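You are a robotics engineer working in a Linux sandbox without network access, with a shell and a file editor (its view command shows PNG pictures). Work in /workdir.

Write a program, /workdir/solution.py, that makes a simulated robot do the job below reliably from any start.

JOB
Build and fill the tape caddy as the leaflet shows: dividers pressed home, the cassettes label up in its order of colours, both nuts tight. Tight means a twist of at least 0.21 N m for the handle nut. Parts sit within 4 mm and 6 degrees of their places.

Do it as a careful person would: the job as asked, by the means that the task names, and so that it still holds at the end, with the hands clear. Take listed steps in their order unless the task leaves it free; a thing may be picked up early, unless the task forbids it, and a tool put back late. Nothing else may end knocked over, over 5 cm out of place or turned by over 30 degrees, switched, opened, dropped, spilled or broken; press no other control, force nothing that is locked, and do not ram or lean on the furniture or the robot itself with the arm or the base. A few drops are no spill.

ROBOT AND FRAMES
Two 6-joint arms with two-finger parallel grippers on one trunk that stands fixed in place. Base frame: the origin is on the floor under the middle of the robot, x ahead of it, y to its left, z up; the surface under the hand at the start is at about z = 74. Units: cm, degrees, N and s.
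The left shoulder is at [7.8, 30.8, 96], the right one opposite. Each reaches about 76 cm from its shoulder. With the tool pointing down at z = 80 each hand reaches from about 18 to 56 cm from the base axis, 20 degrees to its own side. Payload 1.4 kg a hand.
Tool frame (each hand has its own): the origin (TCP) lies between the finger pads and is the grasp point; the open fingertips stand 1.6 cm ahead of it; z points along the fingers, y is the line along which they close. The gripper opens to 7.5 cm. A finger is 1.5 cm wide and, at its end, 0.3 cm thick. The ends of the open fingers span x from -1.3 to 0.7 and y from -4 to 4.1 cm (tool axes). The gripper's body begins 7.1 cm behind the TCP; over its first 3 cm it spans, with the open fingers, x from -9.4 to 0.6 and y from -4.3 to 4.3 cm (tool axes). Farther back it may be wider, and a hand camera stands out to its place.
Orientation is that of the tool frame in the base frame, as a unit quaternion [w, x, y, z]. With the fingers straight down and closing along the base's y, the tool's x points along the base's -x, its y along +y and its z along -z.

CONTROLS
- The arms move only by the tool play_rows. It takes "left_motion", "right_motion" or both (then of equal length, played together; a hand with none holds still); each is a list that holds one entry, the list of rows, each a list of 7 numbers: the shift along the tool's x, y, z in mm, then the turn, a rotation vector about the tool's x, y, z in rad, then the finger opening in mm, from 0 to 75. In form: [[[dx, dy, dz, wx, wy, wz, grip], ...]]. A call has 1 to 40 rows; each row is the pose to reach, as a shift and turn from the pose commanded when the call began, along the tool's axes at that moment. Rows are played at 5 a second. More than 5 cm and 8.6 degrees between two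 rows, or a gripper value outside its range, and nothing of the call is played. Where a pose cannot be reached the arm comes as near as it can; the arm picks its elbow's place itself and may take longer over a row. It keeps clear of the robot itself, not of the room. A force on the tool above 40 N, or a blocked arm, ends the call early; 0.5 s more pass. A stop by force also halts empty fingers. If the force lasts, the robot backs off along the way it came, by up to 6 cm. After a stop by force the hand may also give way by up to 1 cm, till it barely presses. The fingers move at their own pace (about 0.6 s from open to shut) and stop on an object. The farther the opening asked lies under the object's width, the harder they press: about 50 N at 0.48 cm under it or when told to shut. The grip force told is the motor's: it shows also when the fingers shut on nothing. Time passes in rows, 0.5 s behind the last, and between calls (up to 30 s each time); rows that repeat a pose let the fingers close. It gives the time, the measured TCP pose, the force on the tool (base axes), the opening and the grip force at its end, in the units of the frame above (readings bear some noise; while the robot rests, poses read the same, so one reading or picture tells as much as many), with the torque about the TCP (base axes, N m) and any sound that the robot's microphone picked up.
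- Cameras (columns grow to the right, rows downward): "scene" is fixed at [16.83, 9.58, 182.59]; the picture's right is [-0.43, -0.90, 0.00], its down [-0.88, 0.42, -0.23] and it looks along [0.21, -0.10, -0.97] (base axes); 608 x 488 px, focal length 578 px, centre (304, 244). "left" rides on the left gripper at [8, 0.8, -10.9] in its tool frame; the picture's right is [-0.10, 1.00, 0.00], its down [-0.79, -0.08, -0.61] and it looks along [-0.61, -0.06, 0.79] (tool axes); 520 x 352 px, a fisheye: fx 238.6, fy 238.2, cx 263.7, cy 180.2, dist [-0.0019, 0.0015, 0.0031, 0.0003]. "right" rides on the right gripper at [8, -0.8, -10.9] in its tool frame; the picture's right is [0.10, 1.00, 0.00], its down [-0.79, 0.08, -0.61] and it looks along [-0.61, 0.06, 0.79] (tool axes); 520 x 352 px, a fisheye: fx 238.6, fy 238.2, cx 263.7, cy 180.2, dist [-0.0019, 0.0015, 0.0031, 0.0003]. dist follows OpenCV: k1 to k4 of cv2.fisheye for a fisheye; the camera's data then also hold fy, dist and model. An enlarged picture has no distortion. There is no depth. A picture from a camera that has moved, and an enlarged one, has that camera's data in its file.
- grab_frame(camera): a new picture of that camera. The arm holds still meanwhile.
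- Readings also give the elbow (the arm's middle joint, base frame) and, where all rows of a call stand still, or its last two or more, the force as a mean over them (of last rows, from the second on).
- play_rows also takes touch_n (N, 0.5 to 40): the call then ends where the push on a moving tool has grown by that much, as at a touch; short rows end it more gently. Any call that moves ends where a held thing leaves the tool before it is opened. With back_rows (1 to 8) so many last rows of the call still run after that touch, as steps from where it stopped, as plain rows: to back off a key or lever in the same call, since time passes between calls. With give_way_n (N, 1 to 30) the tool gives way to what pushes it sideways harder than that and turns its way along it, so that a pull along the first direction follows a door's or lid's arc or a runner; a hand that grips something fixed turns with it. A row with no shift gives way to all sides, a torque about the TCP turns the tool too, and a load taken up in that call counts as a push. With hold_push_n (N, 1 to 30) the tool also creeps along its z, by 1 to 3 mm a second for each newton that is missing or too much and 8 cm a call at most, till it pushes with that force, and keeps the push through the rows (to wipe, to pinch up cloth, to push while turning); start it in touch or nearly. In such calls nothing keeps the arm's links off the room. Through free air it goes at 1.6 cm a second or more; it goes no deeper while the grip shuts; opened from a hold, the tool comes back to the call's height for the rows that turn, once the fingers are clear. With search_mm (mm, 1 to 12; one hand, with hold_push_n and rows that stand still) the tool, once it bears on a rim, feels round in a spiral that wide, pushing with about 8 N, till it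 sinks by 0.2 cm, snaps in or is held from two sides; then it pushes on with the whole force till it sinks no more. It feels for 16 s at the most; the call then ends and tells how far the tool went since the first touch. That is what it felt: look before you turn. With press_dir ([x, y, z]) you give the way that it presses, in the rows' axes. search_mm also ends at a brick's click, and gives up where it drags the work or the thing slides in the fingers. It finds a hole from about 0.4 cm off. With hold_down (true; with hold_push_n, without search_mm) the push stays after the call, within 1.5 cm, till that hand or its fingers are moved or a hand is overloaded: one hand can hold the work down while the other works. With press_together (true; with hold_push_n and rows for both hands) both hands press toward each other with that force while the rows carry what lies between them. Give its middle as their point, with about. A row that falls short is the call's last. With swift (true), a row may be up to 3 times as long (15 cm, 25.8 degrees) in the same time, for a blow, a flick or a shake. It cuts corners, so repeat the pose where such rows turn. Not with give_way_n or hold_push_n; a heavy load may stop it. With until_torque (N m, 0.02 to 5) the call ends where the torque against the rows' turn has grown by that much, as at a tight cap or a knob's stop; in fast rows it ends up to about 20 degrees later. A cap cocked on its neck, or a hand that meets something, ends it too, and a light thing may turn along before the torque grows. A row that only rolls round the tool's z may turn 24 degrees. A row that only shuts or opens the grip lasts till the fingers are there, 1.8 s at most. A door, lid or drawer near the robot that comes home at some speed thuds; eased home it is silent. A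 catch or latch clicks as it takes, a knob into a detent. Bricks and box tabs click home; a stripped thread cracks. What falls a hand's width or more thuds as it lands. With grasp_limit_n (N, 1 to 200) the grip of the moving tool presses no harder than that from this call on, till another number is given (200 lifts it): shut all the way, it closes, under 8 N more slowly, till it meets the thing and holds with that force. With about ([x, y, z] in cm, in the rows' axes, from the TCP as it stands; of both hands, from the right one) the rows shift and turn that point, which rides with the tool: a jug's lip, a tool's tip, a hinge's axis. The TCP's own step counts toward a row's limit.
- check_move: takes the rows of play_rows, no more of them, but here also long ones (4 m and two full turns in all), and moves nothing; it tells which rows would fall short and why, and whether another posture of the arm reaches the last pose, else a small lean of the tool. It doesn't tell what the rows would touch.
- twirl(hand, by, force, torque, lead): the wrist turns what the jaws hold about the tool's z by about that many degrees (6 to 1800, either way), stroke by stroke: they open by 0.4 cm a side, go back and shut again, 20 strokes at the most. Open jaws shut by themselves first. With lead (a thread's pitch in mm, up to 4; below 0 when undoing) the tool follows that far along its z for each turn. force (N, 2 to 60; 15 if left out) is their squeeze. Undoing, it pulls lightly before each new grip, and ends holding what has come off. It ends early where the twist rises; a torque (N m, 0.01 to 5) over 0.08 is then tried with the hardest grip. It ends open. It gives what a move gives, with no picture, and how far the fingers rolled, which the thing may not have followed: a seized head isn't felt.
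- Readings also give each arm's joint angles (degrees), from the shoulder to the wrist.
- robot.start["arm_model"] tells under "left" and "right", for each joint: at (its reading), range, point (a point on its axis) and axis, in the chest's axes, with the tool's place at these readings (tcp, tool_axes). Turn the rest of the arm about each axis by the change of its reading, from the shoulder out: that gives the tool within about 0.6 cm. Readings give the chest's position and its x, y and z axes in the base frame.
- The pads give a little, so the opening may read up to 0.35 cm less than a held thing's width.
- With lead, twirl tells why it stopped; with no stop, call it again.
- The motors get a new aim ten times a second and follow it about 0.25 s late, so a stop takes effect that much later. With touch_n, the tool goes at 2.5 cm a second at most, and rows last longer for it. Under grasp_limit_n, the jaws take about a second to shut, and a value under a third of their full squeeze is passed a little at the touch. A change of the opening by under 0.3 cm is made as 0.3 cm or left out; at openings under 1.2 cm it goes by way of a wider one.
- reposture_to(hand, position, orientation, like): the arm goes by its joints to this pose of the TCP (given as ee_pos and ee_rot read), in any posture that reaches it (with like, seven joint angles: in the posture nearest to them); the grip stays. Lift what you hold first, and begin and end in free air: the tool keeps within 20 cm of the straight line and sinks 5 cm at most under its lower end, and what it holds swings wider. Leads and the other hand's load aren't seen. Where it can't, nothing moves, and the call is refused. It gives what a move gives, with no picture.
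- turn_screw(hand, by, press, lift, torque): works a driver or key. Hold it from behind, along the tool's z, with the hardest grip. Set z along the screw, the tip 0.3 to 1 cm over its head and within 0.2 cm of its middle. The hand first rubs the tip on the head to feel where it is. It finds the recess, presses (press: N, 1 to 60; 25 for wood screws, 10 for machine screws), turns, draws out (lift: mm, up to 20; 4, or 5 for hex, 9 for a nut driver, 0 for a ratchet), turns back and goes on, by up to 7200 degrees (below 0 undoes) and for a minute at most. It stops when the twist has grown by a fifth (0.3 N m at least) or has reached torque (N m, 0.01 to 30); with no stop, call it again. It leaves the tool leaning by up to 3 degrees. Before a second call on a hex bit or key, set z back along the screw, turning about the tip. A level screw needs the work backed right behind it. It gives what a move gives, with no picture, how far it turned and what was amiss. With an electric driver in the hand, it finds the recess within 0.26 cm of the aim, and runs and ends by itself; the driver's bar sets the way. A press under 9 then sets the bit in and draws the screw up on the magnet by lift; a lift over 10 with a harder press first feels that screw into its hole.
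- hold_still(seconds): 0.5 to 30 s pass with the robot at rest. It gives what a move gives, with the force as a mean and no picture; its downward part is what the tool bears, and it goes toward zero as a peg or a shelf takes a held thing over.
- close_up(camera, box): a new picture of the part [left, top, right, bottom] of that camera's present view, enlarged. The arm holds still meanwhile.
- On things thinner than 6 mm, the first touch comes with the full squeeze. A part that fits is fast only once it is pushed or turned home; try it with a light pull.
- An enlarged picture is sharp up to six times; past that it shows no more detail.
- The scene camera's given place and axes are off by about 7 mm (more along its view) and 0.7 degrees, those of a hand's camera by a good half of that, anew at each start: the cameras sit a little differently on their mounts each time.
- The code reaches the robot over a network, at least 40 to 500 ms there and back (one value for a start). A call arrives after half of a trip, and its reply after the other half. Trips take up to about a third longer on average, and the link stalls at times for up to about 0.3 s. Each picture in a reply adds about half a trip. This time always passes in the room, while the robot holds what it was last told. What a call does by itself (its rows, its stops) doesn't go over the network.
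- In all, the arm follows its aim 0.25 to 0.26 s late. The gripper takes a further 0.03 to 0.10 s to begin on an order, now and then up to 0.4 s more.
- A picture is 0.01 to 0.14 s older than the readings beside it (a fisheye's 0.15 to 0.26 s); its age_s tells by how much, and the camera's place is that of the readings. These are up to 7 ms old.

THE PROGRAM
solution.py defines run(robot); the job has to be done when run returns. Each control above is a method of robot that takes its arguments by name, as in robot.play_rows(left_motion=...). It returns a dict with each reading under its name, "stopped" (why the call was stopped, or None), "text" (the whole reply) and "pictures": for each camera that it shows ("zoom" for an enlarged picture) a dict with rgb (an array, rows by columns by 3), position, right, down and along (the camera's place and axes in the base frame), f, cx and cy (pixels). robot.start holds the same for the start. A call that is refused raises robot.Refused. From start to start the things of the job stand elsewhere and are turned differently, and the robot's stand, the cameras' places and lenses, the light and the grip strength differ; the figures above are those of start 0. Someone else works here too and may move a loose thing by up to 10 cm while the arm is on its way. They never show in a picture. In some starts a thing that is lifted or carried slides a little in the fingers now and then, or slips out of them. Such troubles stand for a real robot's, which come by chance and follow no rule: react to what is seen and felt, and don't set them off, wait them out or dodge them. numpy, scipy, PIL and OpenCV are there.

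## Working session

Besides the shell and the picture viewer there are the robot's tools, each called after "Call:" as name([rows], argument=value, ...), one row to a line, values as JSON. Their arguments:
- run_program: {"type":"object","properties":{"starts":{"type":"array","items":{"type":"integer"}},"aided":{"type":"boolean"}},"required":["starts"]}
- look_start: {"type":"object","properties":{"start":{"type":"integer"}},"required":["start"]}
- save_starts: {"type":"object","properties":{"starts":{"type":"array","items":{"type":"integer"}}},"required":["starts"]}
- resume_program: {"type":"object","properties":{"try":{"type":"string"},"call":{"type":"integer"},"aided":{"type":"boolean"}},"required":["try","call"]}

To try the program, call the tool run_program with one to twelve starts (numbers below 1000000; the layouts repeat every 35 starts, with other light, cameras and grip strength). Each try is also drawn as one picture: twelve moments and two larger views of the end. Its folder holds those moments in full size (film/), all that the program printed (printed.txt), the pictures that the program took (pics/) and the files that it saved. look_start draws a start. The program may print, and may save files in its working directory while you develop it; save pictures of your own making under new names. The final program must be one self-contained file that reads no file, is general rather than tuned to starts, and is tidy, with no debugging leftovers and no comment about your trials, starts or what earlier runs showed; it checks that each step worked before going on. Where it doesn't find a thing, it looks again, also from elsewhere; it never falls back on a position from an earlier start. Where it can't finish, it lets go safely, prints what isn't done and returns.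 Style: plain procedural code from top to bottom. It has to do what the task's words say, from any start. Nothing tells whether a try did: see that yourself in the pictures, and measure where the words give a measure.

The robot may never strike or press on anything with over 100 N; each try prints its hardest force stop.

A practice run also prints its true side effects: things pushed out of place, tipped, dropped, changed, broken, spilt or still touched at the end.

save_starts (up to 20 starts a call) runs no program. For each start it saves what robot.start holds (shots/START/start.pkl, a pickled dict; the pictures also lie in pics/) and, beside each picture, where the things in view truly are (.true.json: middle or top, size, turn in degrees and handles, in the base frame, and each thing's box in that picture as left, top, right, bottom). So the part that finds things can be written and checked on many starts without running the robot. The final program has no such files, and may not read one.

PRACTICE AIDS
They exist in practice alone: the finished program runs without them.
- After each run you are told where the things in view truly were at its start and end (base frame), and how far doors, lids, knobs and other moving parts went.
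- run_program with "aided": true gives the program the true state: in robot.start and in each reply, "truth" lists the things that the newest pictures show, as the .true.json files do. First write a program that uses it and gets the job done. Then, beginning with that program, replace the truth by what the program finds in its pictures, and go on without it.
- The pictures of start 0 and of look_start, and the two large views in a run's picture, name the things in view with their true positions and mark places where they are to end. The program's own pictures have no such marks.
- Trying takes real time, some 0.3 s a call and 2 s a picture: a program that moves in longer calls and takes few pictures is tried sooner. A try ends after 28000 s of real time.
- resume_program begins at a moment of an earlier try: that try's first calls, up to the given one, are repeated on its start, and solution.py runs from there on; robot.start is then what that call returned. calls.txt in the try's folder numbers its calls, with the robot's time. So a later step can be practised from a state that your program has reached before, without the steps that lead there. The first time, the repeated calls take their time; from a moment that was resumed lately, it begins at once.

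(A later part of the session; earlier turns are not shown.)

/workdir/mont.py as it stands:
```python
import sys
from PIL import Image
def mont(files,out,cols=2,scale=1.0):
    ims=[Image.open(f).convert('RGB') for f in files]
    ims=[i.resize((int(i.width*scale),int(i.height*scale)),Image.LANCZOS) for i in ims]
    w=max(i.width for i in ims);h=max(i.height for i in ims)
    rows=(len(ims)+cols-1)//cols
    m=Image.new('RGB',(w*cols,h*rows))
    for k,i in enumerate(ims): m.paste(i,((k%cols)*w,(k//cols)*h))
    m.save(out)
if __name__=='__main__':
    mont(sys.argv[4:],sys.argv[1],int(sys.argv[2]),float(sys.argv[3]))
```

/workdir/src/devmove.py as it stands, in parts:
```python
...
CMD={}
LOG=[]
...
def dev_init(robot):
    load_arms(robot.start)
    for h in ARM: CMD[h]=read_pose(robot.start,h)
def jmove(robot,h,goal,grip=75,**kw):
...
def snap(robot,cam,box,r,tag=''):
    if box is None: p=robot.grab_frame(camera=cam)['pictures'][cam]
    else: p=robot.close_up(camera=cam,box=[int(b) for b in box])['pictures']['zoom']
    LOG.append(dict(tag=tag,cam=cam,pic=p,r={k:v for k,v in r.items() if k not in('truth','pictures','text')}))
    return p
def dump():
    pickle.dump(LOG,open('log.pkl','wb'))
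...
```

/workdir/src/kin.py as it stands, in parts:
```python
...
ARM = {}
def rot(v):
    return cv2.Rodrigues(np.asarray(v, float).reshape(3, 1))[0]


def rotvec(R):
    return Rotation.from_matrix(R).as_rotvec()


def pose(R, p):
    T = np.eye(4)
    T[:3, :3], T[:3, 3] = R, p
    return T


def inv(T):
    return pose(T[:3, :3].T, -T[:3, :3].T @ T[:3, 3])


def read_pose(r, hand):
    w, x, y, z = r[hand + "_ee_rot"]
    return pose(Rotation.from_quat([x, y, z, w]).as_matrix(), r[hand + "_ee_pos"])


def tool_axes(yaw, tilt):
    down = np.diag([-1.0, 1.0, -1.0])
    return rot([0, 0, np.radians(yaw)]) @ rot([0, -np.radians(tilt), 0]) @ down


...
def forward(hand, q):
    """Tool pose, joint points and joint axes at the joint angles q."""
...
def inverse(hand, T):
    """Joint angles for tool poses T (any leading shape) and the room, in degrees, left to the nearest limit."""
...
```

View /workdir/v/a.png

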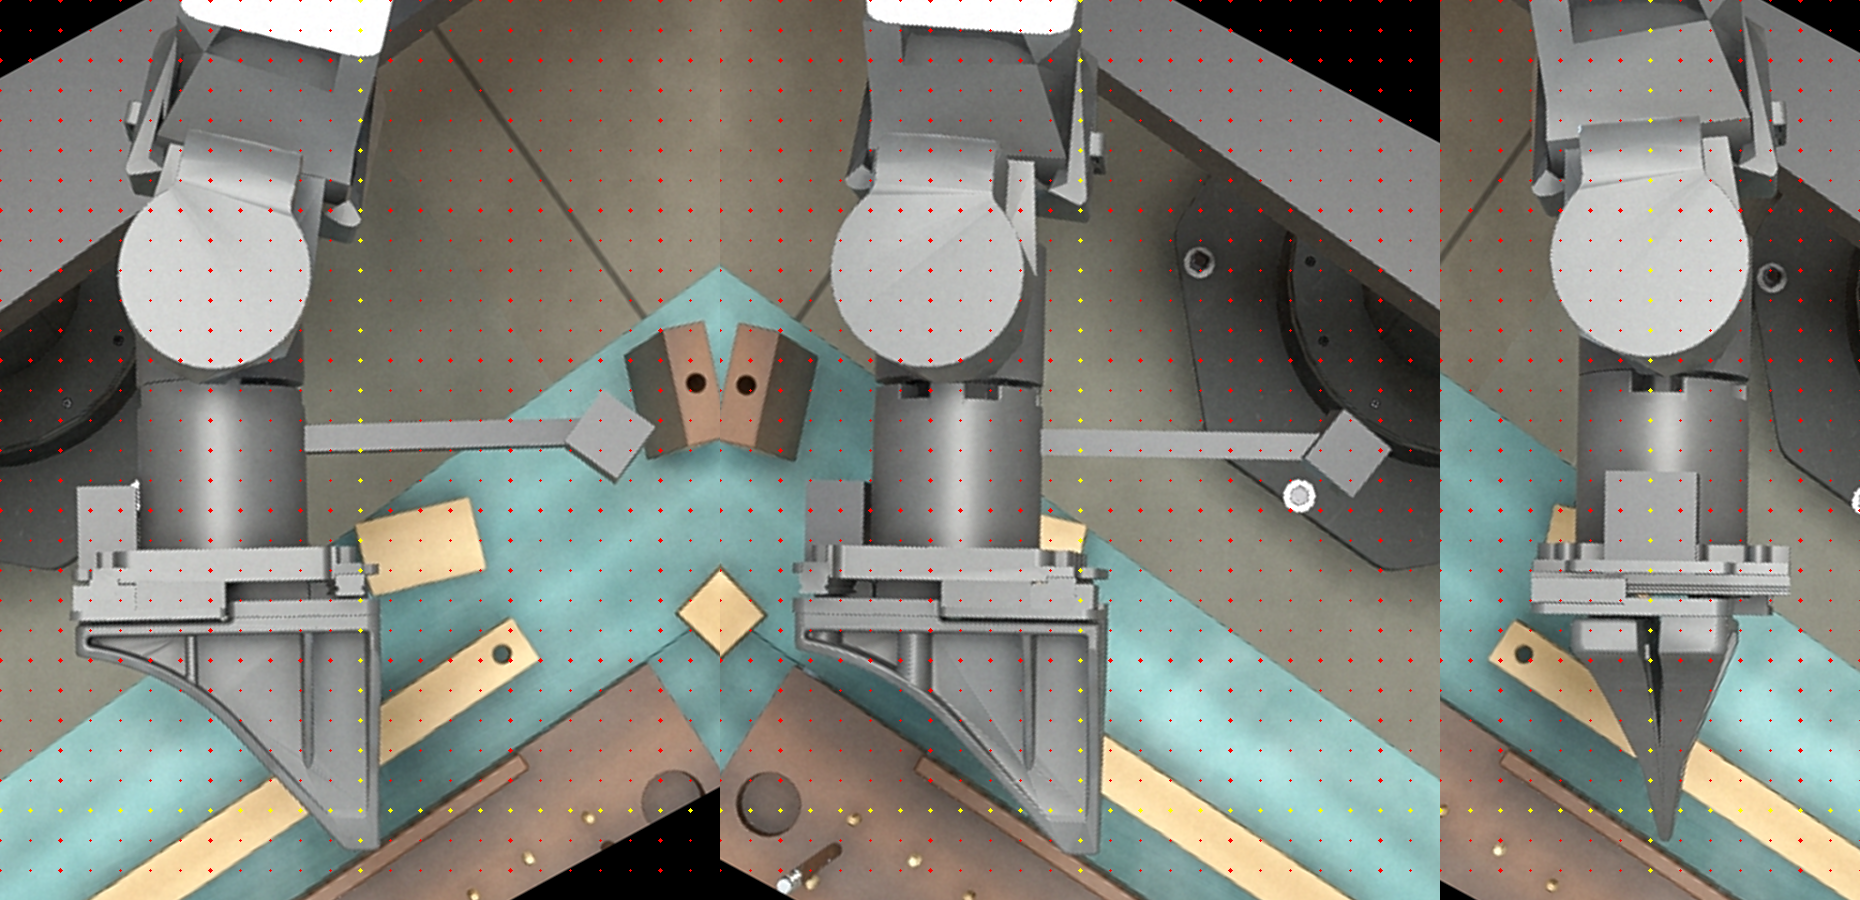

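```bash
cd /workdir && cat > src/coll.py <<'EOF'


FINGER = [(1.6, -0.6, 0.3), (0.9, -1.2, 0.45), (0.2, -1.85, 0.6), (-0.6, -2.5, 0.75), (-1.6, -3.4, 1.1),
          (-2.6, -4.3, 1.5), (-3.6, -5.5, 1.85), (-4.4, -7.2, 2.15), (-4.9, -9.4, 2.5), (-6.7, -9.4, 2.5)]


def hand_balls(hand, gap):
    """The gripper as balls (x, y, z, radius) in the tool frame; the fingers come first."""
    balls = []
    for z, back, thick in FINGER:
        for x in np.linspace(back, 0.6, int((0.6 - back) / 1.1) + 2):
            balls += [(x, s * (gap / 2 + t), z, 0) for s in (-1, 1) for t in (0, thick)]
    balls += [(x, y, -7.7, 1.1) for x in np.linspace(-8.5, -0.3, 6) for y in np.linspace(-3.4, 3.4, 5)]
    balls += [(-4.4, 0, z, 3.1) for z in (-10.3, -12.3, -14.3)] + [(-8.2, 0, -9.6, 1.7)]
    side = 0.85 if hand == "left" else -0.85
    balls += [(x, side, -12.1, 0.7) for x in np.linspace(-1, 7, 7)] + [(8.6, side, -11.8, 1.55)]
    return np.array(balls)


def arm_balls(hand, q):
    """The wrist, forearm and elbow as balls in the base frame, for joint angles of any leading shape."""
    a = ARM[hand]
    az, pitch = q[..., 0] * a["side"], q[..., 1] + q[..., 2] + q[..., 3]

    def ray(angle):
        return np.stack([np.sin(angle) * np.cos(az), np.sin(angle) * np.sin(az), np.cos(angle)], -1)

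    shoulder = [a["foot"][0], a["foot"][1], a["height"]] + a["out"] * ray(az * 0 + np.pi / 2)
    elbow = shoulder + a["upper"] * ray(q[..., 1])
    fourth = elbow + a["fore"] * ray(q[..., 1] + q[..., 2] - a["bend"])
    wrist = fourth + a["drop"] * ray(pitch)
    points = [wrist, wrist + 5.0 * ray(pitch - np.pi / 2), fourth]
    points += [fourth + (elbow - fourth) * k for k in (0.25, 0.5, 0.75, 1.0)]
    points += [elbow + (shoulder - elbow) * k for k in (0.33, 0.66)]
    radii = np.array([3.8, 3.8, 4.6, 3.8, 3.8, 4.2, 5.5, 4.0, 4.0])
    points = np.stack(points, -2)
    return np.concatenate([points, np.broadcast_to(radii[:, None], points.shape[:-1] + (1,))], -1)


def place_balls(T, balls):
    points = np.einsum("...ij,nj->...ni", T[..., :3, :3], balls[:, :3]) + T[..., None, :3, 3]
    return np.concatenate([points, np.broadcast_to(balls[:, 3:], points.shape[:-1] + (1,))], -1)


def box_gap(points, T, half):
    d = np.abs((points - T[:3, 3]) @ T[:3, :3]) - half
    return np.linalg.norm(np.maximum(d, 0), axis=-1) + np.minimum(d.max(-1), 0)


def clearance(balls, boxes):
    """Least distance between the balls (..., n, 4) and the boxes, for each leading index."""
    flat = balls.reshape(-1, 4)
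    gap = np.full(len(flat), 9.0)
    for T, half in boxes:
        reach = np.abs(T[:3, :3]) @ half + 9.0
        near = np.flatnonzero((np.abs(flat[:, :3] - T[:3, 3]) < reach).all(1))
        gap[near] = np.minimum(gap[near], box_gap(flat[near, :3], T, half) - flat[near, 3])
    return gap.reshape(balls.shape[:-1]).min(-1)
EOF
cat > src/cam.py <<'EOF'


def camera_pose(pic):
    u, _, vt = np.linalg.svd(np.column_stack([pic["right"], pic["down"], pic["along"]]))
    return pose(u @ vt, pic["position"])


def project(pic, P):
    """Pixels of points given in the camera's frame."""
    if "dist" not in pic:
        z = np.maximum(P[..., 2], 1e-3)
        return np.stack([pic["cx"] + pic["f"] * P[..., 0] / z, pic["cy"] + pic["f"] * P[..., 1] / z], -1)
    r = np.hypot(P[..., 0], P[..., 1]) + 1e-9
    a = np.arctan2(r, P[..., 2])
    k = pic["dist"]
    s = a * (1 + a ** 2 * (k[0] + a ** 2 * (k[1] + a ** 2 * (k[2] + a ** 2 * k[3])))) / r
    return np.stack([pic["cx"] + pic["f"] * s * P[..., 0], pic["cy"] + pic["fy"] * s * P[..., 1]], -1)


def rays(pic, uv):
    """Unit directions, in the camera's frame, of pixels."""
    x, y = (uv[..., 0] - pic["cx"]) / pic["f"], (uv[..., 1] - pic["cy"]) / pic.get("fy", pic["f"])
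    if "dist" not in pic:
        d = np.stack([x, y, np.ones_like(x)], -1)
        return d / np.linalg.norm(d, axis=-1, keepdims=True)
    r = np.hypot(x, y) + 1e-9
    a, k = r, pic["dist"]
    for _ in range(4):
        a = r / (1 + a ** 2 * (k[0] + a ** 2 * (k[1] + a ** 2 * (k[2] + a ** 2 * k[3]))))
    return np.stack([np.sin(a) * x / r, np.sin(a) * y / r, np.cos(a)], -1)


def apply(T, P):
    return np.asarray(P, float) @ T[:3, :3].T + T[:3, 3]
EOF
cat > src/devcal.py <<'EOF'

def truth_boxes(start):
    boxes=[(pose(np.eye(3),[60,0,70]),np.array([40,90,6.5])),(pose(np.eye(3),[5,0,85]),np.array([11,42,4.]))]
    for t in start['truth']:
        if t['tilt']==0: boxes.append((pose(rot([0,0,np.radians(t['yaw'])]),t['centre']),np.array(t['size'])/2))
        if t['name']=='caddy base': B=pose(rot([0,0,np.radians(t['yaw'])]),[*t['centre'][:2],74])
    boxes.append((pose(np.eye(3),[B[0,3]+27,0,90]),np.array([12,40,25.])))
    return boxes,B
def path_ok(h,q0,q1,boxes,m):
    qs=np.array([q0+(q1-q0)*k for k in np.linspace(0.1,1,20)])
    Ts=np.array([forward(h,q)[0] for q in qs])
    return min(clearance(place_balls(Ts,hand_balls(h,7.5)),boxes).min(),clearance(arm_balls(h,qs),boxes).min())>m
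def run(robot):
    dev_init(robot)
    rng=np.random.default_rng(1)
    boxes,B=truth_boxes(robot.start)
    corners=apply(B,[[x,y,1.4] for x in(-16.6,16.6) for y in(-6.6,6.6)]+[[-14.5,0,15.4],[9.5,0,15.4]])
    for h,o in (('right','left'),('left','right')):
        s=1 if o=='left' else -1
        jmove(robot,o,forward(o,np.radians([-25,-10,95,65,90,0]))[0])
        pic=robot.start['pictures'][h]
        mount=inv(read_pose(robot.start,h))@camera_pose(pic)
        n=0
        while n<N_POSES:
            T=pose(tool_axes(rng.uniform(-100,100),rng.uniform(-25,60))@rot([rng.uniform(-.5,.5),0,0]),[rng.uniform(28,58),-s*rng.uniform(-10,35),rng.uniform(80,102)])
            q,room=inverse(h,T)
            if room<4: continue
            P=apply(inv(T@mount),corners)
            u=project(pic,P)
            ok=(u[:,0]>40)&(u[:,0]<480)&(u[:,1]>5)&(u[:,1]<225)
            if ok[:4].sum()<4 or not path_ok(h,inverse(h,CMD[h])[0],q,boxes,2.5): continue
            r=jmove(robot,h,T)
            r=robot.hold_still(seconds=0.5)
            snap(robot,h,None,r,'full')
            lo=np.maximum(u[ok].min(0)-20,0); hi=np.minimum(u[ok].max(0)+20,[520,352])
            snap(robot,h,[*lo,*hi],r,'zoom')
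            n+=1
    LOG.append(dict(tag='B',B=B))
    dump()
N_POSES=30
EOF
cat src/kin.py src/coll.py src/cam.py src/devmove.py src/devcal.py > solution.py
```

```text
(no output)
```

Call:
run_program(starts=[0], aided=true)

```text
start 0: the program ran to its end; ended at 263 s after 242 calls; force stops 0; side effects: none; picture: runs/007_start0/film.png
truly, at the start (base frame, cm): caddy base middle [45.0, -1.0, 81.7], turned -90.0 degrees; caddy upright middle [44.5, -25.1, 79.2], turned -116.0 degrees; caddy upright middle [44.5, -33.1, 79.2], turned -112.0 degrees; caddy handle middle [32.9, -5.9, 74.8], turned 80.0 degrees; head cleaner bottle middle [31.7, -24.2, 77.7], turned -170.0 degrees; green cassette middle [36.6, 28.6, 78.0], turned -83.0 degrees; red cassette middle [35.3, 38.4, 78.0], turned -83.0 degrees; blue cassette middle [37.4, 22.0, 78.0], turned -83.0 degrees; yellow cassette middle [36.1, 31.8, 78.0], turned -83.0 degrees; purple cassette middle [34.9, 41.6, 78.0], turned -83.0 degrees; orange cassette middle [37.0, 25.3, 78.0], turned -83.0 degrees; black cassette middle [35.7, 35.1, 78.0], turned -83.0 degrees; tape divider middle [38.0, -24.4, 74.7], turned 0.0 degrees; tape divider middle [54.5, -38.0, 74.7], turned 166.0 degrees; tape divider middle [31.2, -31.5, 74.7], turned -102.0 degrees; tape divider middle [57.1, 4.8, 74.7], turned 44.0 degrees
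truly, at the end (base frame, cm): caddy base middle [45.0, -1.0, 81.7], turned -90.0 degrees; caddy upright middle [44.5, -25.1, 79.2], turned -116.0 degrees; caddy upright middle [44.5, -33.1, 79.2], turned -112.0 degrees; caddy handle middle [32.9, -5.9, 74.8], turned 80.0 degrees; head cleaner bottle middle [31.7, -24.2, 77.7], turned -170.0 degrees; green cassette middle [36.6, 28.6, 78.0], turned -83.0 degrees; red cassette middle [35.3, 38.4, 78.0], turned -83.0 degrees; blue cassette middle [37.4, 22.0, 78.0], turned -83.0 degrees; yellow cassette middle [36.1, 31.8, 78.0], turned -83.0 degrees; purple cassette middle [34.9, 41.6, 78.0], turned -83.0 degrees; orange cassette middle [37.0, 25.3, 78.0], turned -83.0 degrees; black cassette middle [35.7, 35.1, 78.0], turned -83.0 degrees; tape divider middle [38.0, -24.4, 74.7], turned 0.0 degrees; tape divider middle [54.5, -38.0, 74.7], turned 166.0 degrees; tape divider middle [31.2, -31.5, 74.7], turned -102.0 degrees; tape divider middle [57.1, 4.8, 74.7], turned 44.0 degrees
0.17  0.04 -0.26] [-0.2 -0.2  0.1] [0.7, 0.3, -1.5] None []
right t 130.8 err [-0.02  0.   -0.07] [ 0.2  0.  -0.2] [1.0, -0.5, 0.9] None []
left t 133.3 err [-0.05  0.01 -0.04] [ 0.4  0.1 -0.2] [0.4, -0.5, 1.2] None []
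left t 136.8 err [-0.21  0.22 -0.1 ] [-0.3  0.5 -0. ] [0.1, -0.3, -0.4] None []
left t 140.9 err [-0.18  0.13 -0.05] [-0.2  0.1 -0.4] [-1.2, -0.9, 0.6] None []
left t 144.9 err [-0.13  0.18 -0.23] [-0.2  0.4 -0. ] [-2.3, -1.5, 0.5] None []
left t 148.3 err [-0.09 -0.06 -0.15] [ 0.2 -0.2  0. ] [1.8, 1.2, 0.2] None []
left t 152.7 err [-0.21  0.09  0.09] [ 0.3 -0.1  0.2] [-0.7, 0.6, -0.8] None []
left t 156.6 err [-0.1  -0.    0.01] [-0.4  0.1  0.1] [0.0, 0.0, 0.9] None []
left t 161.1 err [-0.24 -0.02  0.04] [0.4 0.1 0.2] [0.4, -0.5, 1.4] None []
left t 165.6 err [-0.06  0.04  0.07] [-0.4 -0.2 -0.2] [-2.1, 0.0, -1.0] None []
left t 170.7 err [ 0.1  -0.08 -0.01] [ 0.4 -0.3  0.7] [0.6, 0.4, 0.8] None []
left t 175.5 err [-0.15 -0.18 -0.16] [ 0.1  0.2 -0.3] [1.4, -1.2, 1.2] None []
left t 179.6 err [-0.21  0.04  0.02] [-0.6 -0.1 -0.3] [-0.6, 0.5, 0.9] None []
left t 183.7 err [ 0.13 -0.24 -0.11] [-0.  -0.2 -0.2] [0.4, 0.5, -0.8] None []
left t 188.3 err [-0.24 -0.04 -0.09] [0.7 0.2 0.6] [-1.5, 1.6, -0.9] None []
left t 193.4 err [-0.09  0.01 -0.05] [-0.4  0.4  0.1] [-1.0, -1.6, -0.8] None []
left t 198.6 err [-0.15  0.08  0.1 ] [0.2 0.  0.2] [1.9, 0.5, 0.3] None []
left t 203.0 err [-0.15 -0.08 -0.02] [0.3 0.3 0.2] [0.5, -0.5, -0.4] None []
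left t 206.9 err [ 0.1   0.15 -0.01] [-0.3 -0.3  0.3] [-1.2, 0.3, -0.5] None []
left t 211.2 err [-0.1  -0.06  0.01] [ 0.4 -0.1  0.2] [-0.3, 1.7, -1.1] None []
left t 217.2 err [-0.02  0.01 -0.04] [-0.2  0.3 -0.1] [-0.1, 0.0, -0.3] None []
left t 220.9 err [-0.13 -0.02  0.08] [0.2 0.2 0.1] [-1.6, 0.0, -0.2] None []
left t 224.5 err [ 0.    0.2  -0.08] [-0.4  0.5 -0.2] [1.0, 0.3, 1.2] None []
left t 228.4 err [ 0.1   0.05 -0.08] [ 0.1 -0.4  0.1] [1.5, 0.8, 0.6] None []
left t 233.0 err [-0.12 -0.07  0.09] [-0.   0.5  0.2] [0.6, -1.3, 1.2] None []
left t 237.1 err [-0.07  0.19 -0.26] [-0.4 -0.  -0.3] [-1.2, -0.3, 0.1] None []
left t 241.8 err [-0.08  0.03 -0.1 ] [ 0.1  0.4 -0.5] [1.1, 1.1, 0.6] None []
left t 245.9 err [0.35 0.06 0.21] [ 0.1 -0.6  0.5] [0.4, -0.4, 0.1] None []
left t 251.5 err [ 0.01  0.06 -0.05] [ 0.   0.3 -0.1] [-1.3, -1.3, -0.5] None []
left t 255.8 err [ 0.06 -0.04 -0.15] [-0.2 -0.4  0.5] [0.1, 0.3, -0.9] None []
left t 261.1 err [-0.06  0.09 -0.02] [-0.   0.3  0.1] [2.1, 0.1, 0.3] None []
```

```bash
cd /workdir; d=$(ls -d runs/* | tail -1); echo $d; head -20 $d/printed.txt; python3 mont.py v/a.png 5 0.7 $(ls $d/pics/*zoom.png | head -20)
```

```text
runs/007_start0
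left t 2.1 err [-0.12 -0.03 -0.04] [0.  0.2 0.3] [2.3, 1.5, 1.5] None []
right t 5.2 err [ 0.04 -0.09 -0.03] [0.1 0.3 0.7] [1.6, -0.4, 0.3] None []
right t 10.3 err [-0.06 -0.1  -0.04] [ 0.2  0.2 -0. ] [0.9, 0.4, -0.3] None []
right t 15.0 err [ 0.08  0.09 -0.03] [-0.2 -0.2  0.2] [-1.6, 1.2, -0.2] None []
right t 20.1 err [-0.07 -0.11 -0.14] [-0.4  0.5 -0.2] [1.1, 0.7, -0.3] None []
right t 24.1 err [-0.16 -0.29 -0.11] [ 0.7 -0.   0.2] [1.0, 0.9, 0.0] None []
right t 27.6 err [-0.16 -0.03  0.03] [-0.5 -0.1 -0. ] [-0.7, 0.0, 0.3] None []
right t 31.3 err [ 0.01 -0.02 -0.16] [-0.3 -0.2 -0.2] [-0.8, -0.1, -1.3] None []
right t 35.2 err [-0.17  0.02  0.07] [ 0.1  0.2 -0.1] [0.8, 0.1, 0.1] None []
right t 40.5 err [ 0.08 -0.2   0.11] [0.3 0.2 0.3] [-1.0, 0.2, -0.9] None []
right t 45.4 err [0.07 0.04 0.09] [-0.2 -0.1 -0. ] [0.9, 1.5, 0.6] None []
right t 51.1 err [-0.05  0.04 -0.13] [-0.1  0.5  0.4] [2.1, 0.4, 0.7] None []
right t 54.7 err [-0.06  0.02  0.03] [0.2 0.3 0.3] [0.6, 0.9, 0.6] None []
right t 58.6 err [-0.18  0.28  0.03] [-0.3 -0.4 -0.1] [1.7, 0.4, 0.0] None []
right t 63.3 err [-0.12 -0.23  0.11] [ 0.2  0.3 -0.4] [-0.2, -0.1, 1.1] None []
right t 67.4 err [-0.15  0.03 -0.2 ] [-0.5  0.1  0.4] [2.0, 0.0, 1.3] None []
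right t 72.5 err [-0.04 -0.18  0.02] [ 0.3 -0.  -0.4] [1.5, 0.4, 0.0] None []
right t 77.0 err [-0.06  0.05  0.01] [ 0.3 -0.1  0.4] [-2.7, 0.3, -0.1] None []
right t 81.0 err [-0.02 -0.02 -0.1 ] [-0.1  0.6  0.4] [1.8, 0.0, 1.2] None []
right t 84.9 err [-0.04  0.01  0.02] [-0.1  0.1 -0.1] [-0.8, -0.6, 0.5] None []
```

View /workdir/v/a.png

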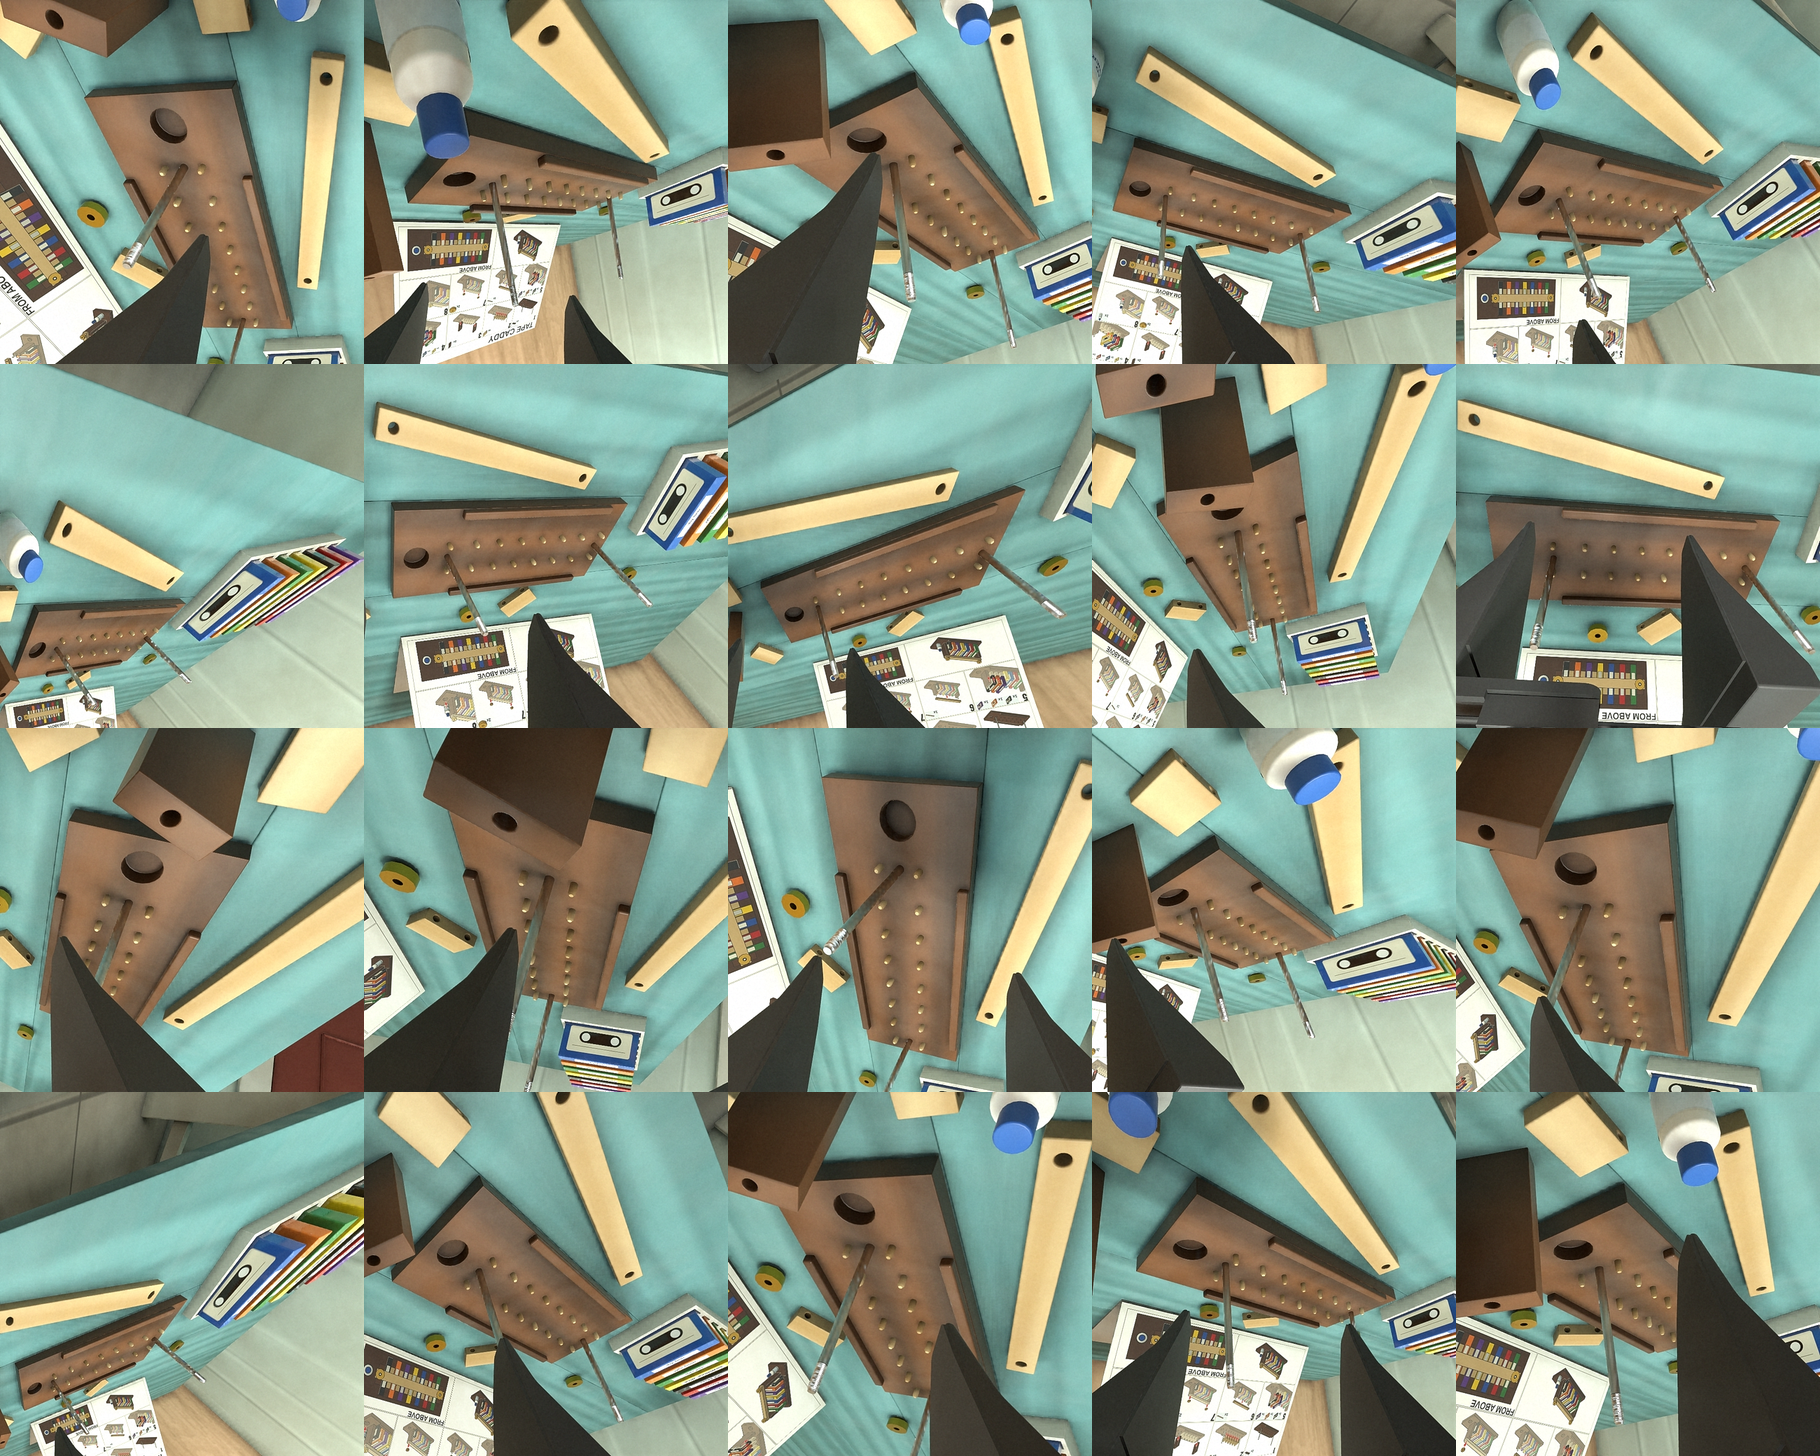

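```bash
cd /workdir
python3 - <<'EOF'
s=open('/workdir/src/devcal.py').read()
open('/workdir/src/devcal_fn.py','w').write(s[:s.index('def run(robot)')])
EOF
cat src/kin.py src/coll.py src/cam.py src/devmove.py src/devcal_fn.py > solution.py; cat >> solution.py <<'EOF'
def run(robot):
    import sys
    sys.stdout=open('log.txt','w')
    dev_init(robot)
    rng=np.random.default_rng(1)
    boxes,B=truth_boxes(robot.start)
    jobs={'right':[('dowel',apply(B,[3,-1.8,2]),3,10,35),('rodtop',apply(B,[9.5,0,14.5]),2.5,0,25),('rodtop2',apply(B,[9.5,0,14.5]),2.5,50,80),('recess',apply(B,[12,0,1]),5,40,80),('rail',apply(B,[7,-6,1.5]),4,15,40),
       ('bottle',[31.7,-24.2,77.7],5.5,15,35),('upright',[44.5,-25.1,84],4.5,40,85),('handle',[31,-17,75],4,30,60),('div',[31.2,-31.5,74.7],4.5,25,50),('div2',[38,-24.4,74.7],4.5,25,50),('div3',[54.5,-38,74.7],4.5,25,50)],
       'left':[('nut',[53.5,24,74.5],3,15,35),('nut2',[53.5,24,74.5],3,55,85),('rack',[34,22,77],8,10,35),('rack2',[36,40,78],8,25,50),('rack3',[36,32,80],13,60,88),('rail2',apply(B,[-14,-3,1.5]),5,20,50)]}
    for h,o in (('right','left'),('left','right')):
        jmove(robot,o,forward(o,np.radians([-25,-10,95,65,90,0]))[0])
        pic=robot.start['pictures'][h]
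        mount=inv(read_pose(robot.start,h))@camera_pose(pic)
        for tag,X,rad,e0,e1 in jobs[h]:
          X=np.array(X)
          for it in range(40000):
            T=pose(tool_axes(rng.uniform(-130,130),rng.uniform(-25,70)),[0,0,0])
            ray=(T@mount)[:3,:3]@rays(pic,np.array([rng.uniform(215,300),rng.uniform(50,170)]))
            el=np.degrees(np.arcsin(-ray[2]))
            if not e0<el<e1: continue
            dist=rng.uniform(13,18+it/2000)
            T[:3,3]=X-ray*dist-(T@mount)[:3,3]
            q,room=inverse(h,T)
            if room<4 or not path_ok(h,inverse(h,CMD[h])[0],q,boxes,1.8): continue
            r=jmove(robot,h,T)
            r=robot.hold_still(seconds=0.5)
            u=project(pic,apply(inv(T@mount),X)); w=238*rad/dist+10
            snap(robot,h,np.clip([u[0]-w,u[1]-w,u[0]+w,u[1]+w],0,[520,352,520,352]),r,tag)
            print(tag)
            q=inverse(h,CMD[h])[0]
            up=CMD[h].copy(); up[2,3]+=6
            if inverse(h,up)[1]>0: jmove(robot,h,up)
            break
    dump()
EOF
```

```text
(no output)
```

Call:
run_program(starts=[0], aided=true)

```text
start 0: the program ran to its end; ended at 258 s after 70 calls; force stops 0; side effects: none; picture: runs/008_start0/film.png
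truly, at the start (base frame, cm): caddy base middle [45.0, -1.0, 81.7], turned -90.0 degrees; caddy upright middle [44.5, -25.1, 79.2], turned -116.0 degrees; caddy upright middle [44.5, -33.1, 79.2], turned -112.0 degrees; caddy handle middle [32.9, -5.9, 74.8], turned 80.0 degrees; head cleaner bottle middle [31.7, -24.2, 77.7], turned -170.0 degrees; green cassette middle [36.6, 28.6, 78.0], turned -83.0 degrees; red cassette middle [35.3, 38.4, 78.0], turned -83.0 degrees; blue cassette middle [37.4, 22.0, 78.0], turned -83.0 degrees; yellow cassette middle [36.1, 31.8, 78.0], turned -83.0 degrees; purple cassette middle [34.9, 41.6, 78.0], turned -83.0 degrees; orange cassette middle [37.0, 25.3, 78.0], turned -83.0 degrees; black cassette middle [35.7, 35.1, 78.0], turned -83.0 degrees; tape divider middle [38.0, -24.4, 74.7], turned 0.0 degrees; tape divider middle [54.5, -38.0, 74.7], turned 166.0 degrees; tape divider middle [31.2, -31.5, 74.7], turned -102.0 degrees; tape divider middle [57.1, 4.8, 74.7], turned 44.0 degrees
truly, at the end (base frame, cm): caddy base middle [45.0, -1.0, 81.7], turned -90.0 degrees; caddy upright middle [44.5, -25.1, 79.2], turned -116.0 degrees; caddy upright middle [44.5, -33.1, 79.2], turned -112.0 degrees; caddy handle middle [32.9, -5.9, 74.8], turned 80.0 degrees; head cleaner bottle middle [31.7, -24.2, 77.7], turned -170.0 degrees; green cassette middle [36.6, 28.6, 78.0], turned -83.0 degrees; red cassette middle [35.3, 38.4, 78.0], turned -83.0 degrees; blue cassette middle [37.4, 22.0, 78.0], turned -83.0 degrees; yellow cassette middle [36.1, 31.8, 78.0], turned -83.0 degrees; purple cassette middle [34.9, 41.6, 78.0], turned -83.0 degrees; orange cassette middle [37.0, 25.3, 78.0], turned -83.0 degrees; black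 cassette middle [35.7, 35.1, 78.0], turned -83.0 degrees; tape divider middle [38.0, -24.4, 74.7], turned 0.0 degrees; tape divider middle [54.5, -38.0, 74.7], turned 166.0 degrees; tape divider middle [31.2, -31.5, 74.7], turned -102.0 degrees; tape divider middle [57.1, 4.8, 74.7], turned 44.0 degrees
```

```bash
cd /workdir; d=$(ls -d runs/* | tail -1); echo $d; grep -v err $d/log.txt | tr '\n' ' '; python3 mont.py v/a.png 5 0.75 $(ls $d/pics/*zoom.png | head -20)
```

```text
runs/008_start0
dowel rodtop rodtop2 recess rail bottle upright handle div div2 div3 nut nut2 rack rack2 rack3 rail2 
```

View /workdir/v/a.png

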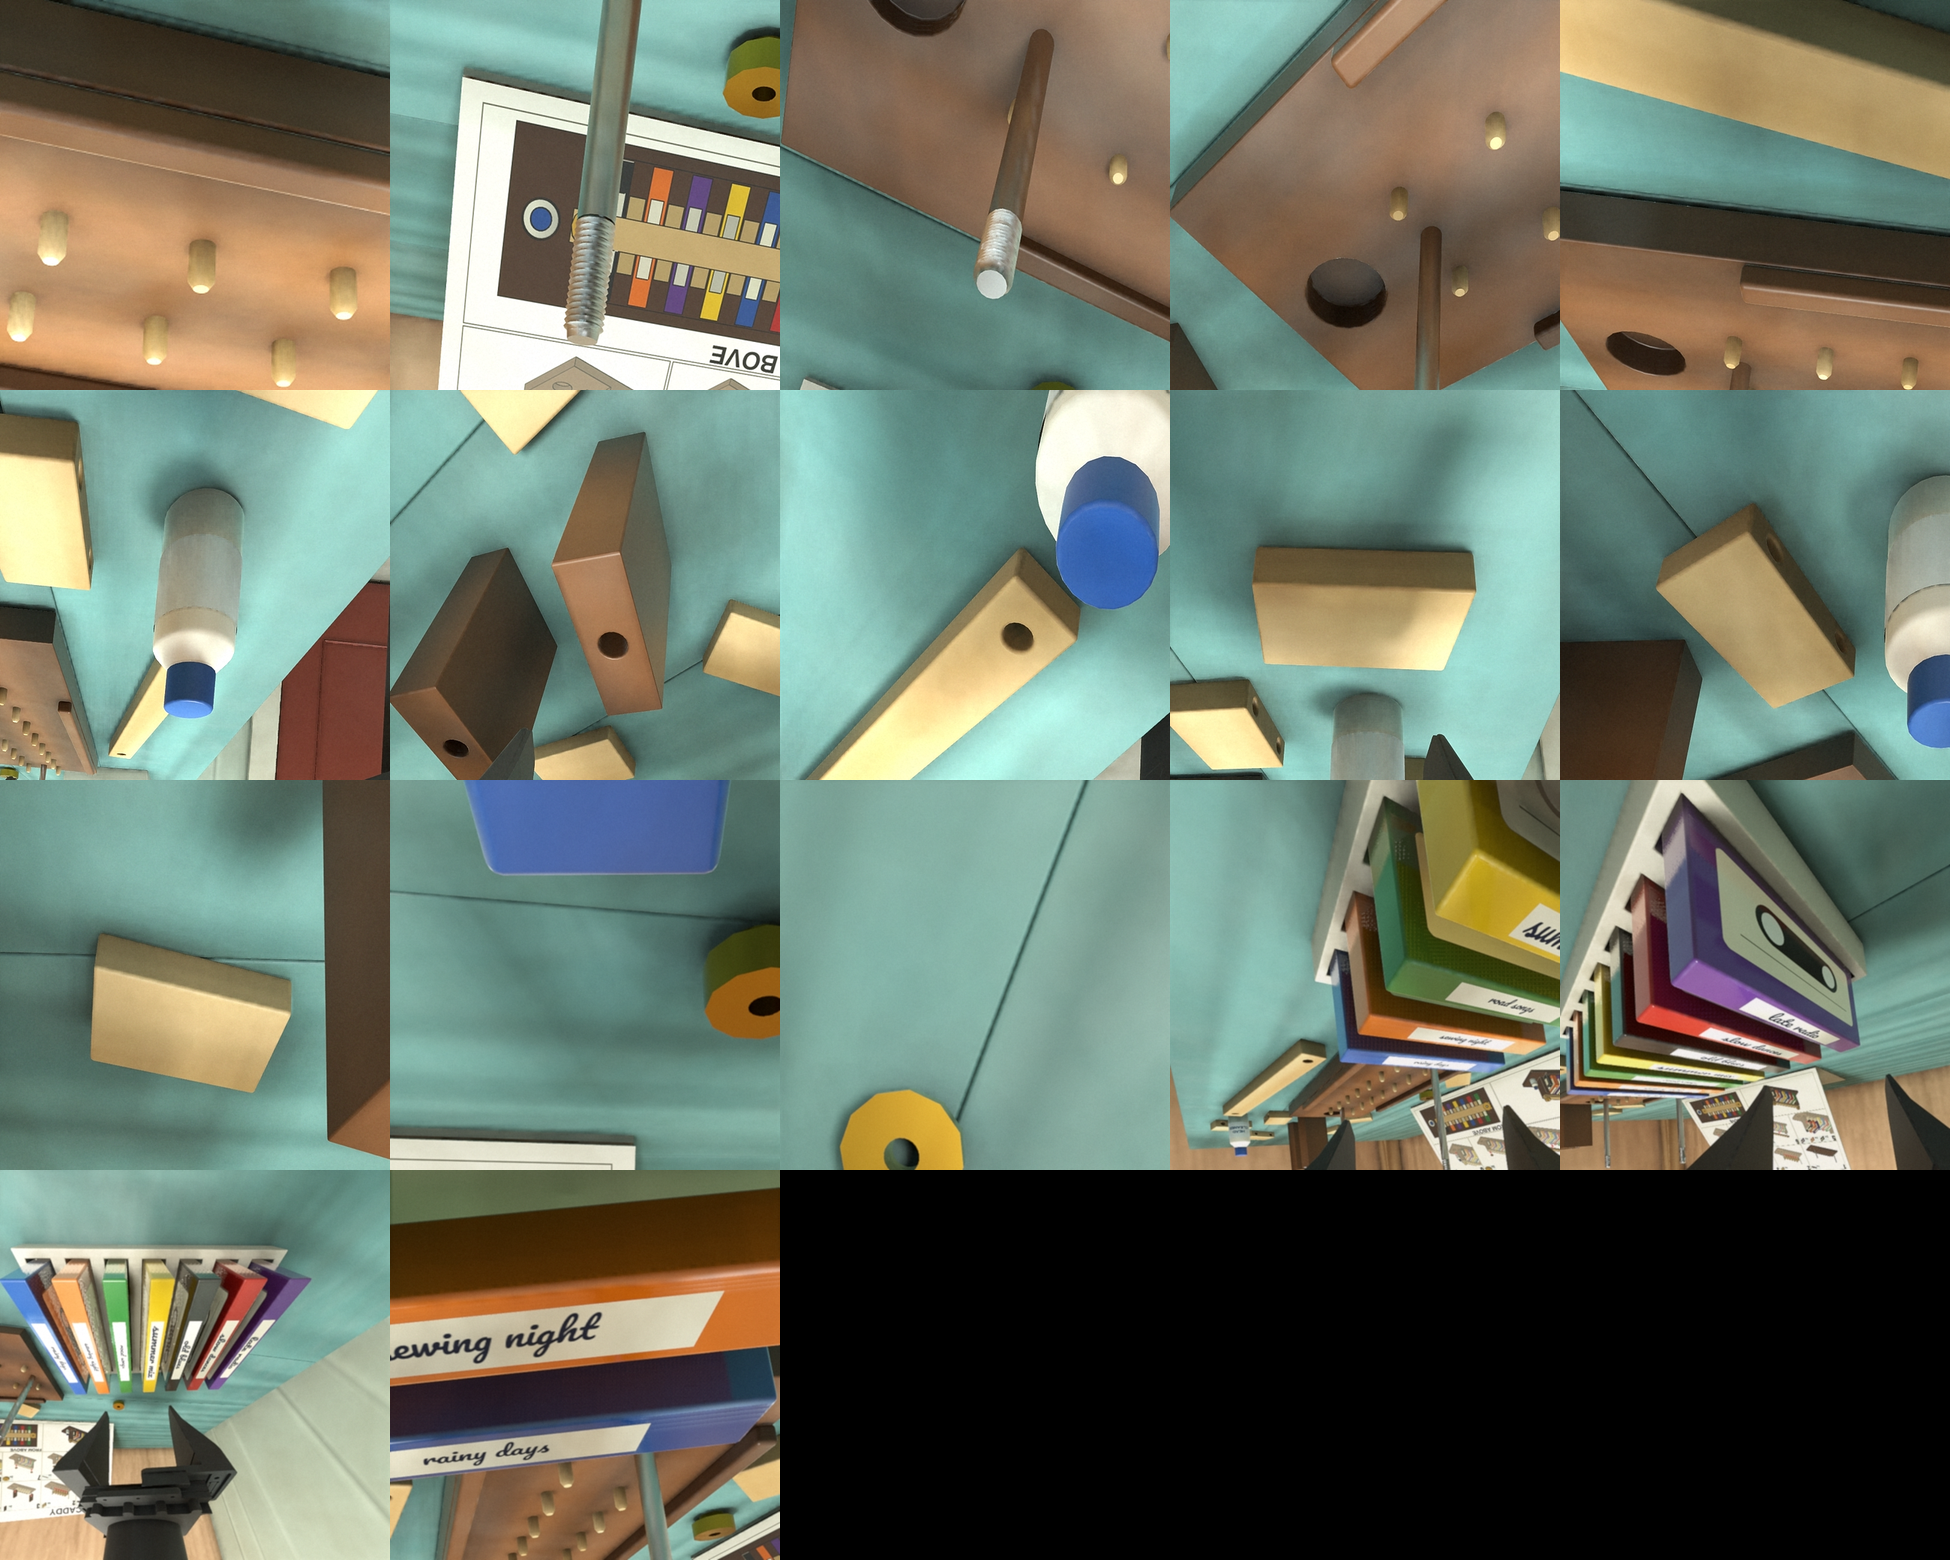

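```bash
cd /workdir
python3 - <<'EOF'
import sys,json; sys.path.insert(0,'/workdir/src')
from kin import *
exec(open('/workdir/src/cam.py').read())
np.set_printoptions(precision=2,suppress=True)
p=json.load(open('runs/002_start0/pics/009_zoom.json'))
K=np.array([[p['f'],0,p['cx']],[0,p['f'],p['cy']],[0,0,1]])
obj=np.array([[-16.6,6.6,1.4],[16.6,6.6,1.4],[16.6,-6.6,1.4],[-16.6,-6.6,1.4]])
img=np.array([(626,252),(1075,53),(1159,217),(706,430)],float)-[608,0]
B=pose(rot([0,0,-np.pi/2]),[45,-1,74]); T=inv(camera_pose(p))@B
ok,rv,tv=cv2.solvePnP(obj,img,K,None,rotvec(T[:3,:3]).reshape(3,1).copy(),T[:3,3].reshape(3,1).copy(),True)
C=inv(pose(rot(rv),tv.ravel())); print((B@C)[:3,3],p['position'])
def hit(u,z):
    d=C[:3,:3]@rays(p,np.array(u,float)-[608,0]); return C[:3,3]+d*(z-C[2,3])/d[2]
for u in [(705,349),(757,325),(803,303),(849,282),(896,261),(941,240),(987,219),(1037,197),(733,273),(779,252),(825,231),(871,211),(917,190),(962,169),(1012,147)]: print('dowel',hit(u,2.4))
print('rod',hit((662,275),15.4),hit((1035,106),15.4),'recess',hit((1078,151),1.4),hit((1102,151),1.4))
for u in [(668,231),(674,241),(968,96),(972,107),(743,394),(749,404),(1048,256),(1052,266)]: print('rail',hit(u,2.2))
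print('nut',hit((856,44),1),hit((877,44),1),'handle',hit((862,414),1.6),hit((1213,321),1.6),hit((869,414),1.6))
EOF
```

```text
[ 15.06   9.52 182.74] [16.83, 9.58, 182.59]
dowel [-14.48  -1.96   2.4 ]
dowel [-10.77  -1.95   2.4 ]
dowel [-7.45 -1.89  2.4 ]
dowel [-4.13 -1.89  2.4 ]
dowel [-0.74 -1.92  2.4 ]
dowel [ 2.56 -1.89  2.4 ]
dowel [ 5.93 -1.9   2.4 ]
dowel [ 9.6  -1.95  2.4 ]
dowel [-10.77   1.95   2.4 ]
dowel [-7.45  1.96  2.4 ]
dowel [-4.11  1.97  2.4 ]
dowel [-0.78  1.91  2.4 ]
dowel [2.6  1.92 2.4 ]
dowel [5.94 1.96 2.4 ]
dowel [9.63 1.92 2.4 ]
rod [-14.49  -0.3   15.4 ] [ 9.52 -0.26 15.4 ] recess [13.72  0.04  1.4 ] [15.19 -0.65  1.4 ]
rail [-13.5   6.5   2.2]
rail [-13.42   5.7    2.2 ]
rail [8.58 6.53 2.2 ]
rail [8.48 5.7  2.2 ]
rail [-13.45  -5.7    2.2 ]
rail [-13.36  -6.47   2.2 ]
rail [ 8.49 -5.87  2.2 ]
rail [ 8.43 -6.6   2.2 ]
nut [ 3.47 13.7   1.  ] [ 4.78 13.07  1.  ] handle [ -7.02 -10.09   1.6 ] [ 16.43 -14.37   1.6 ] [ -6.61 -10.29   1.6 ]
```

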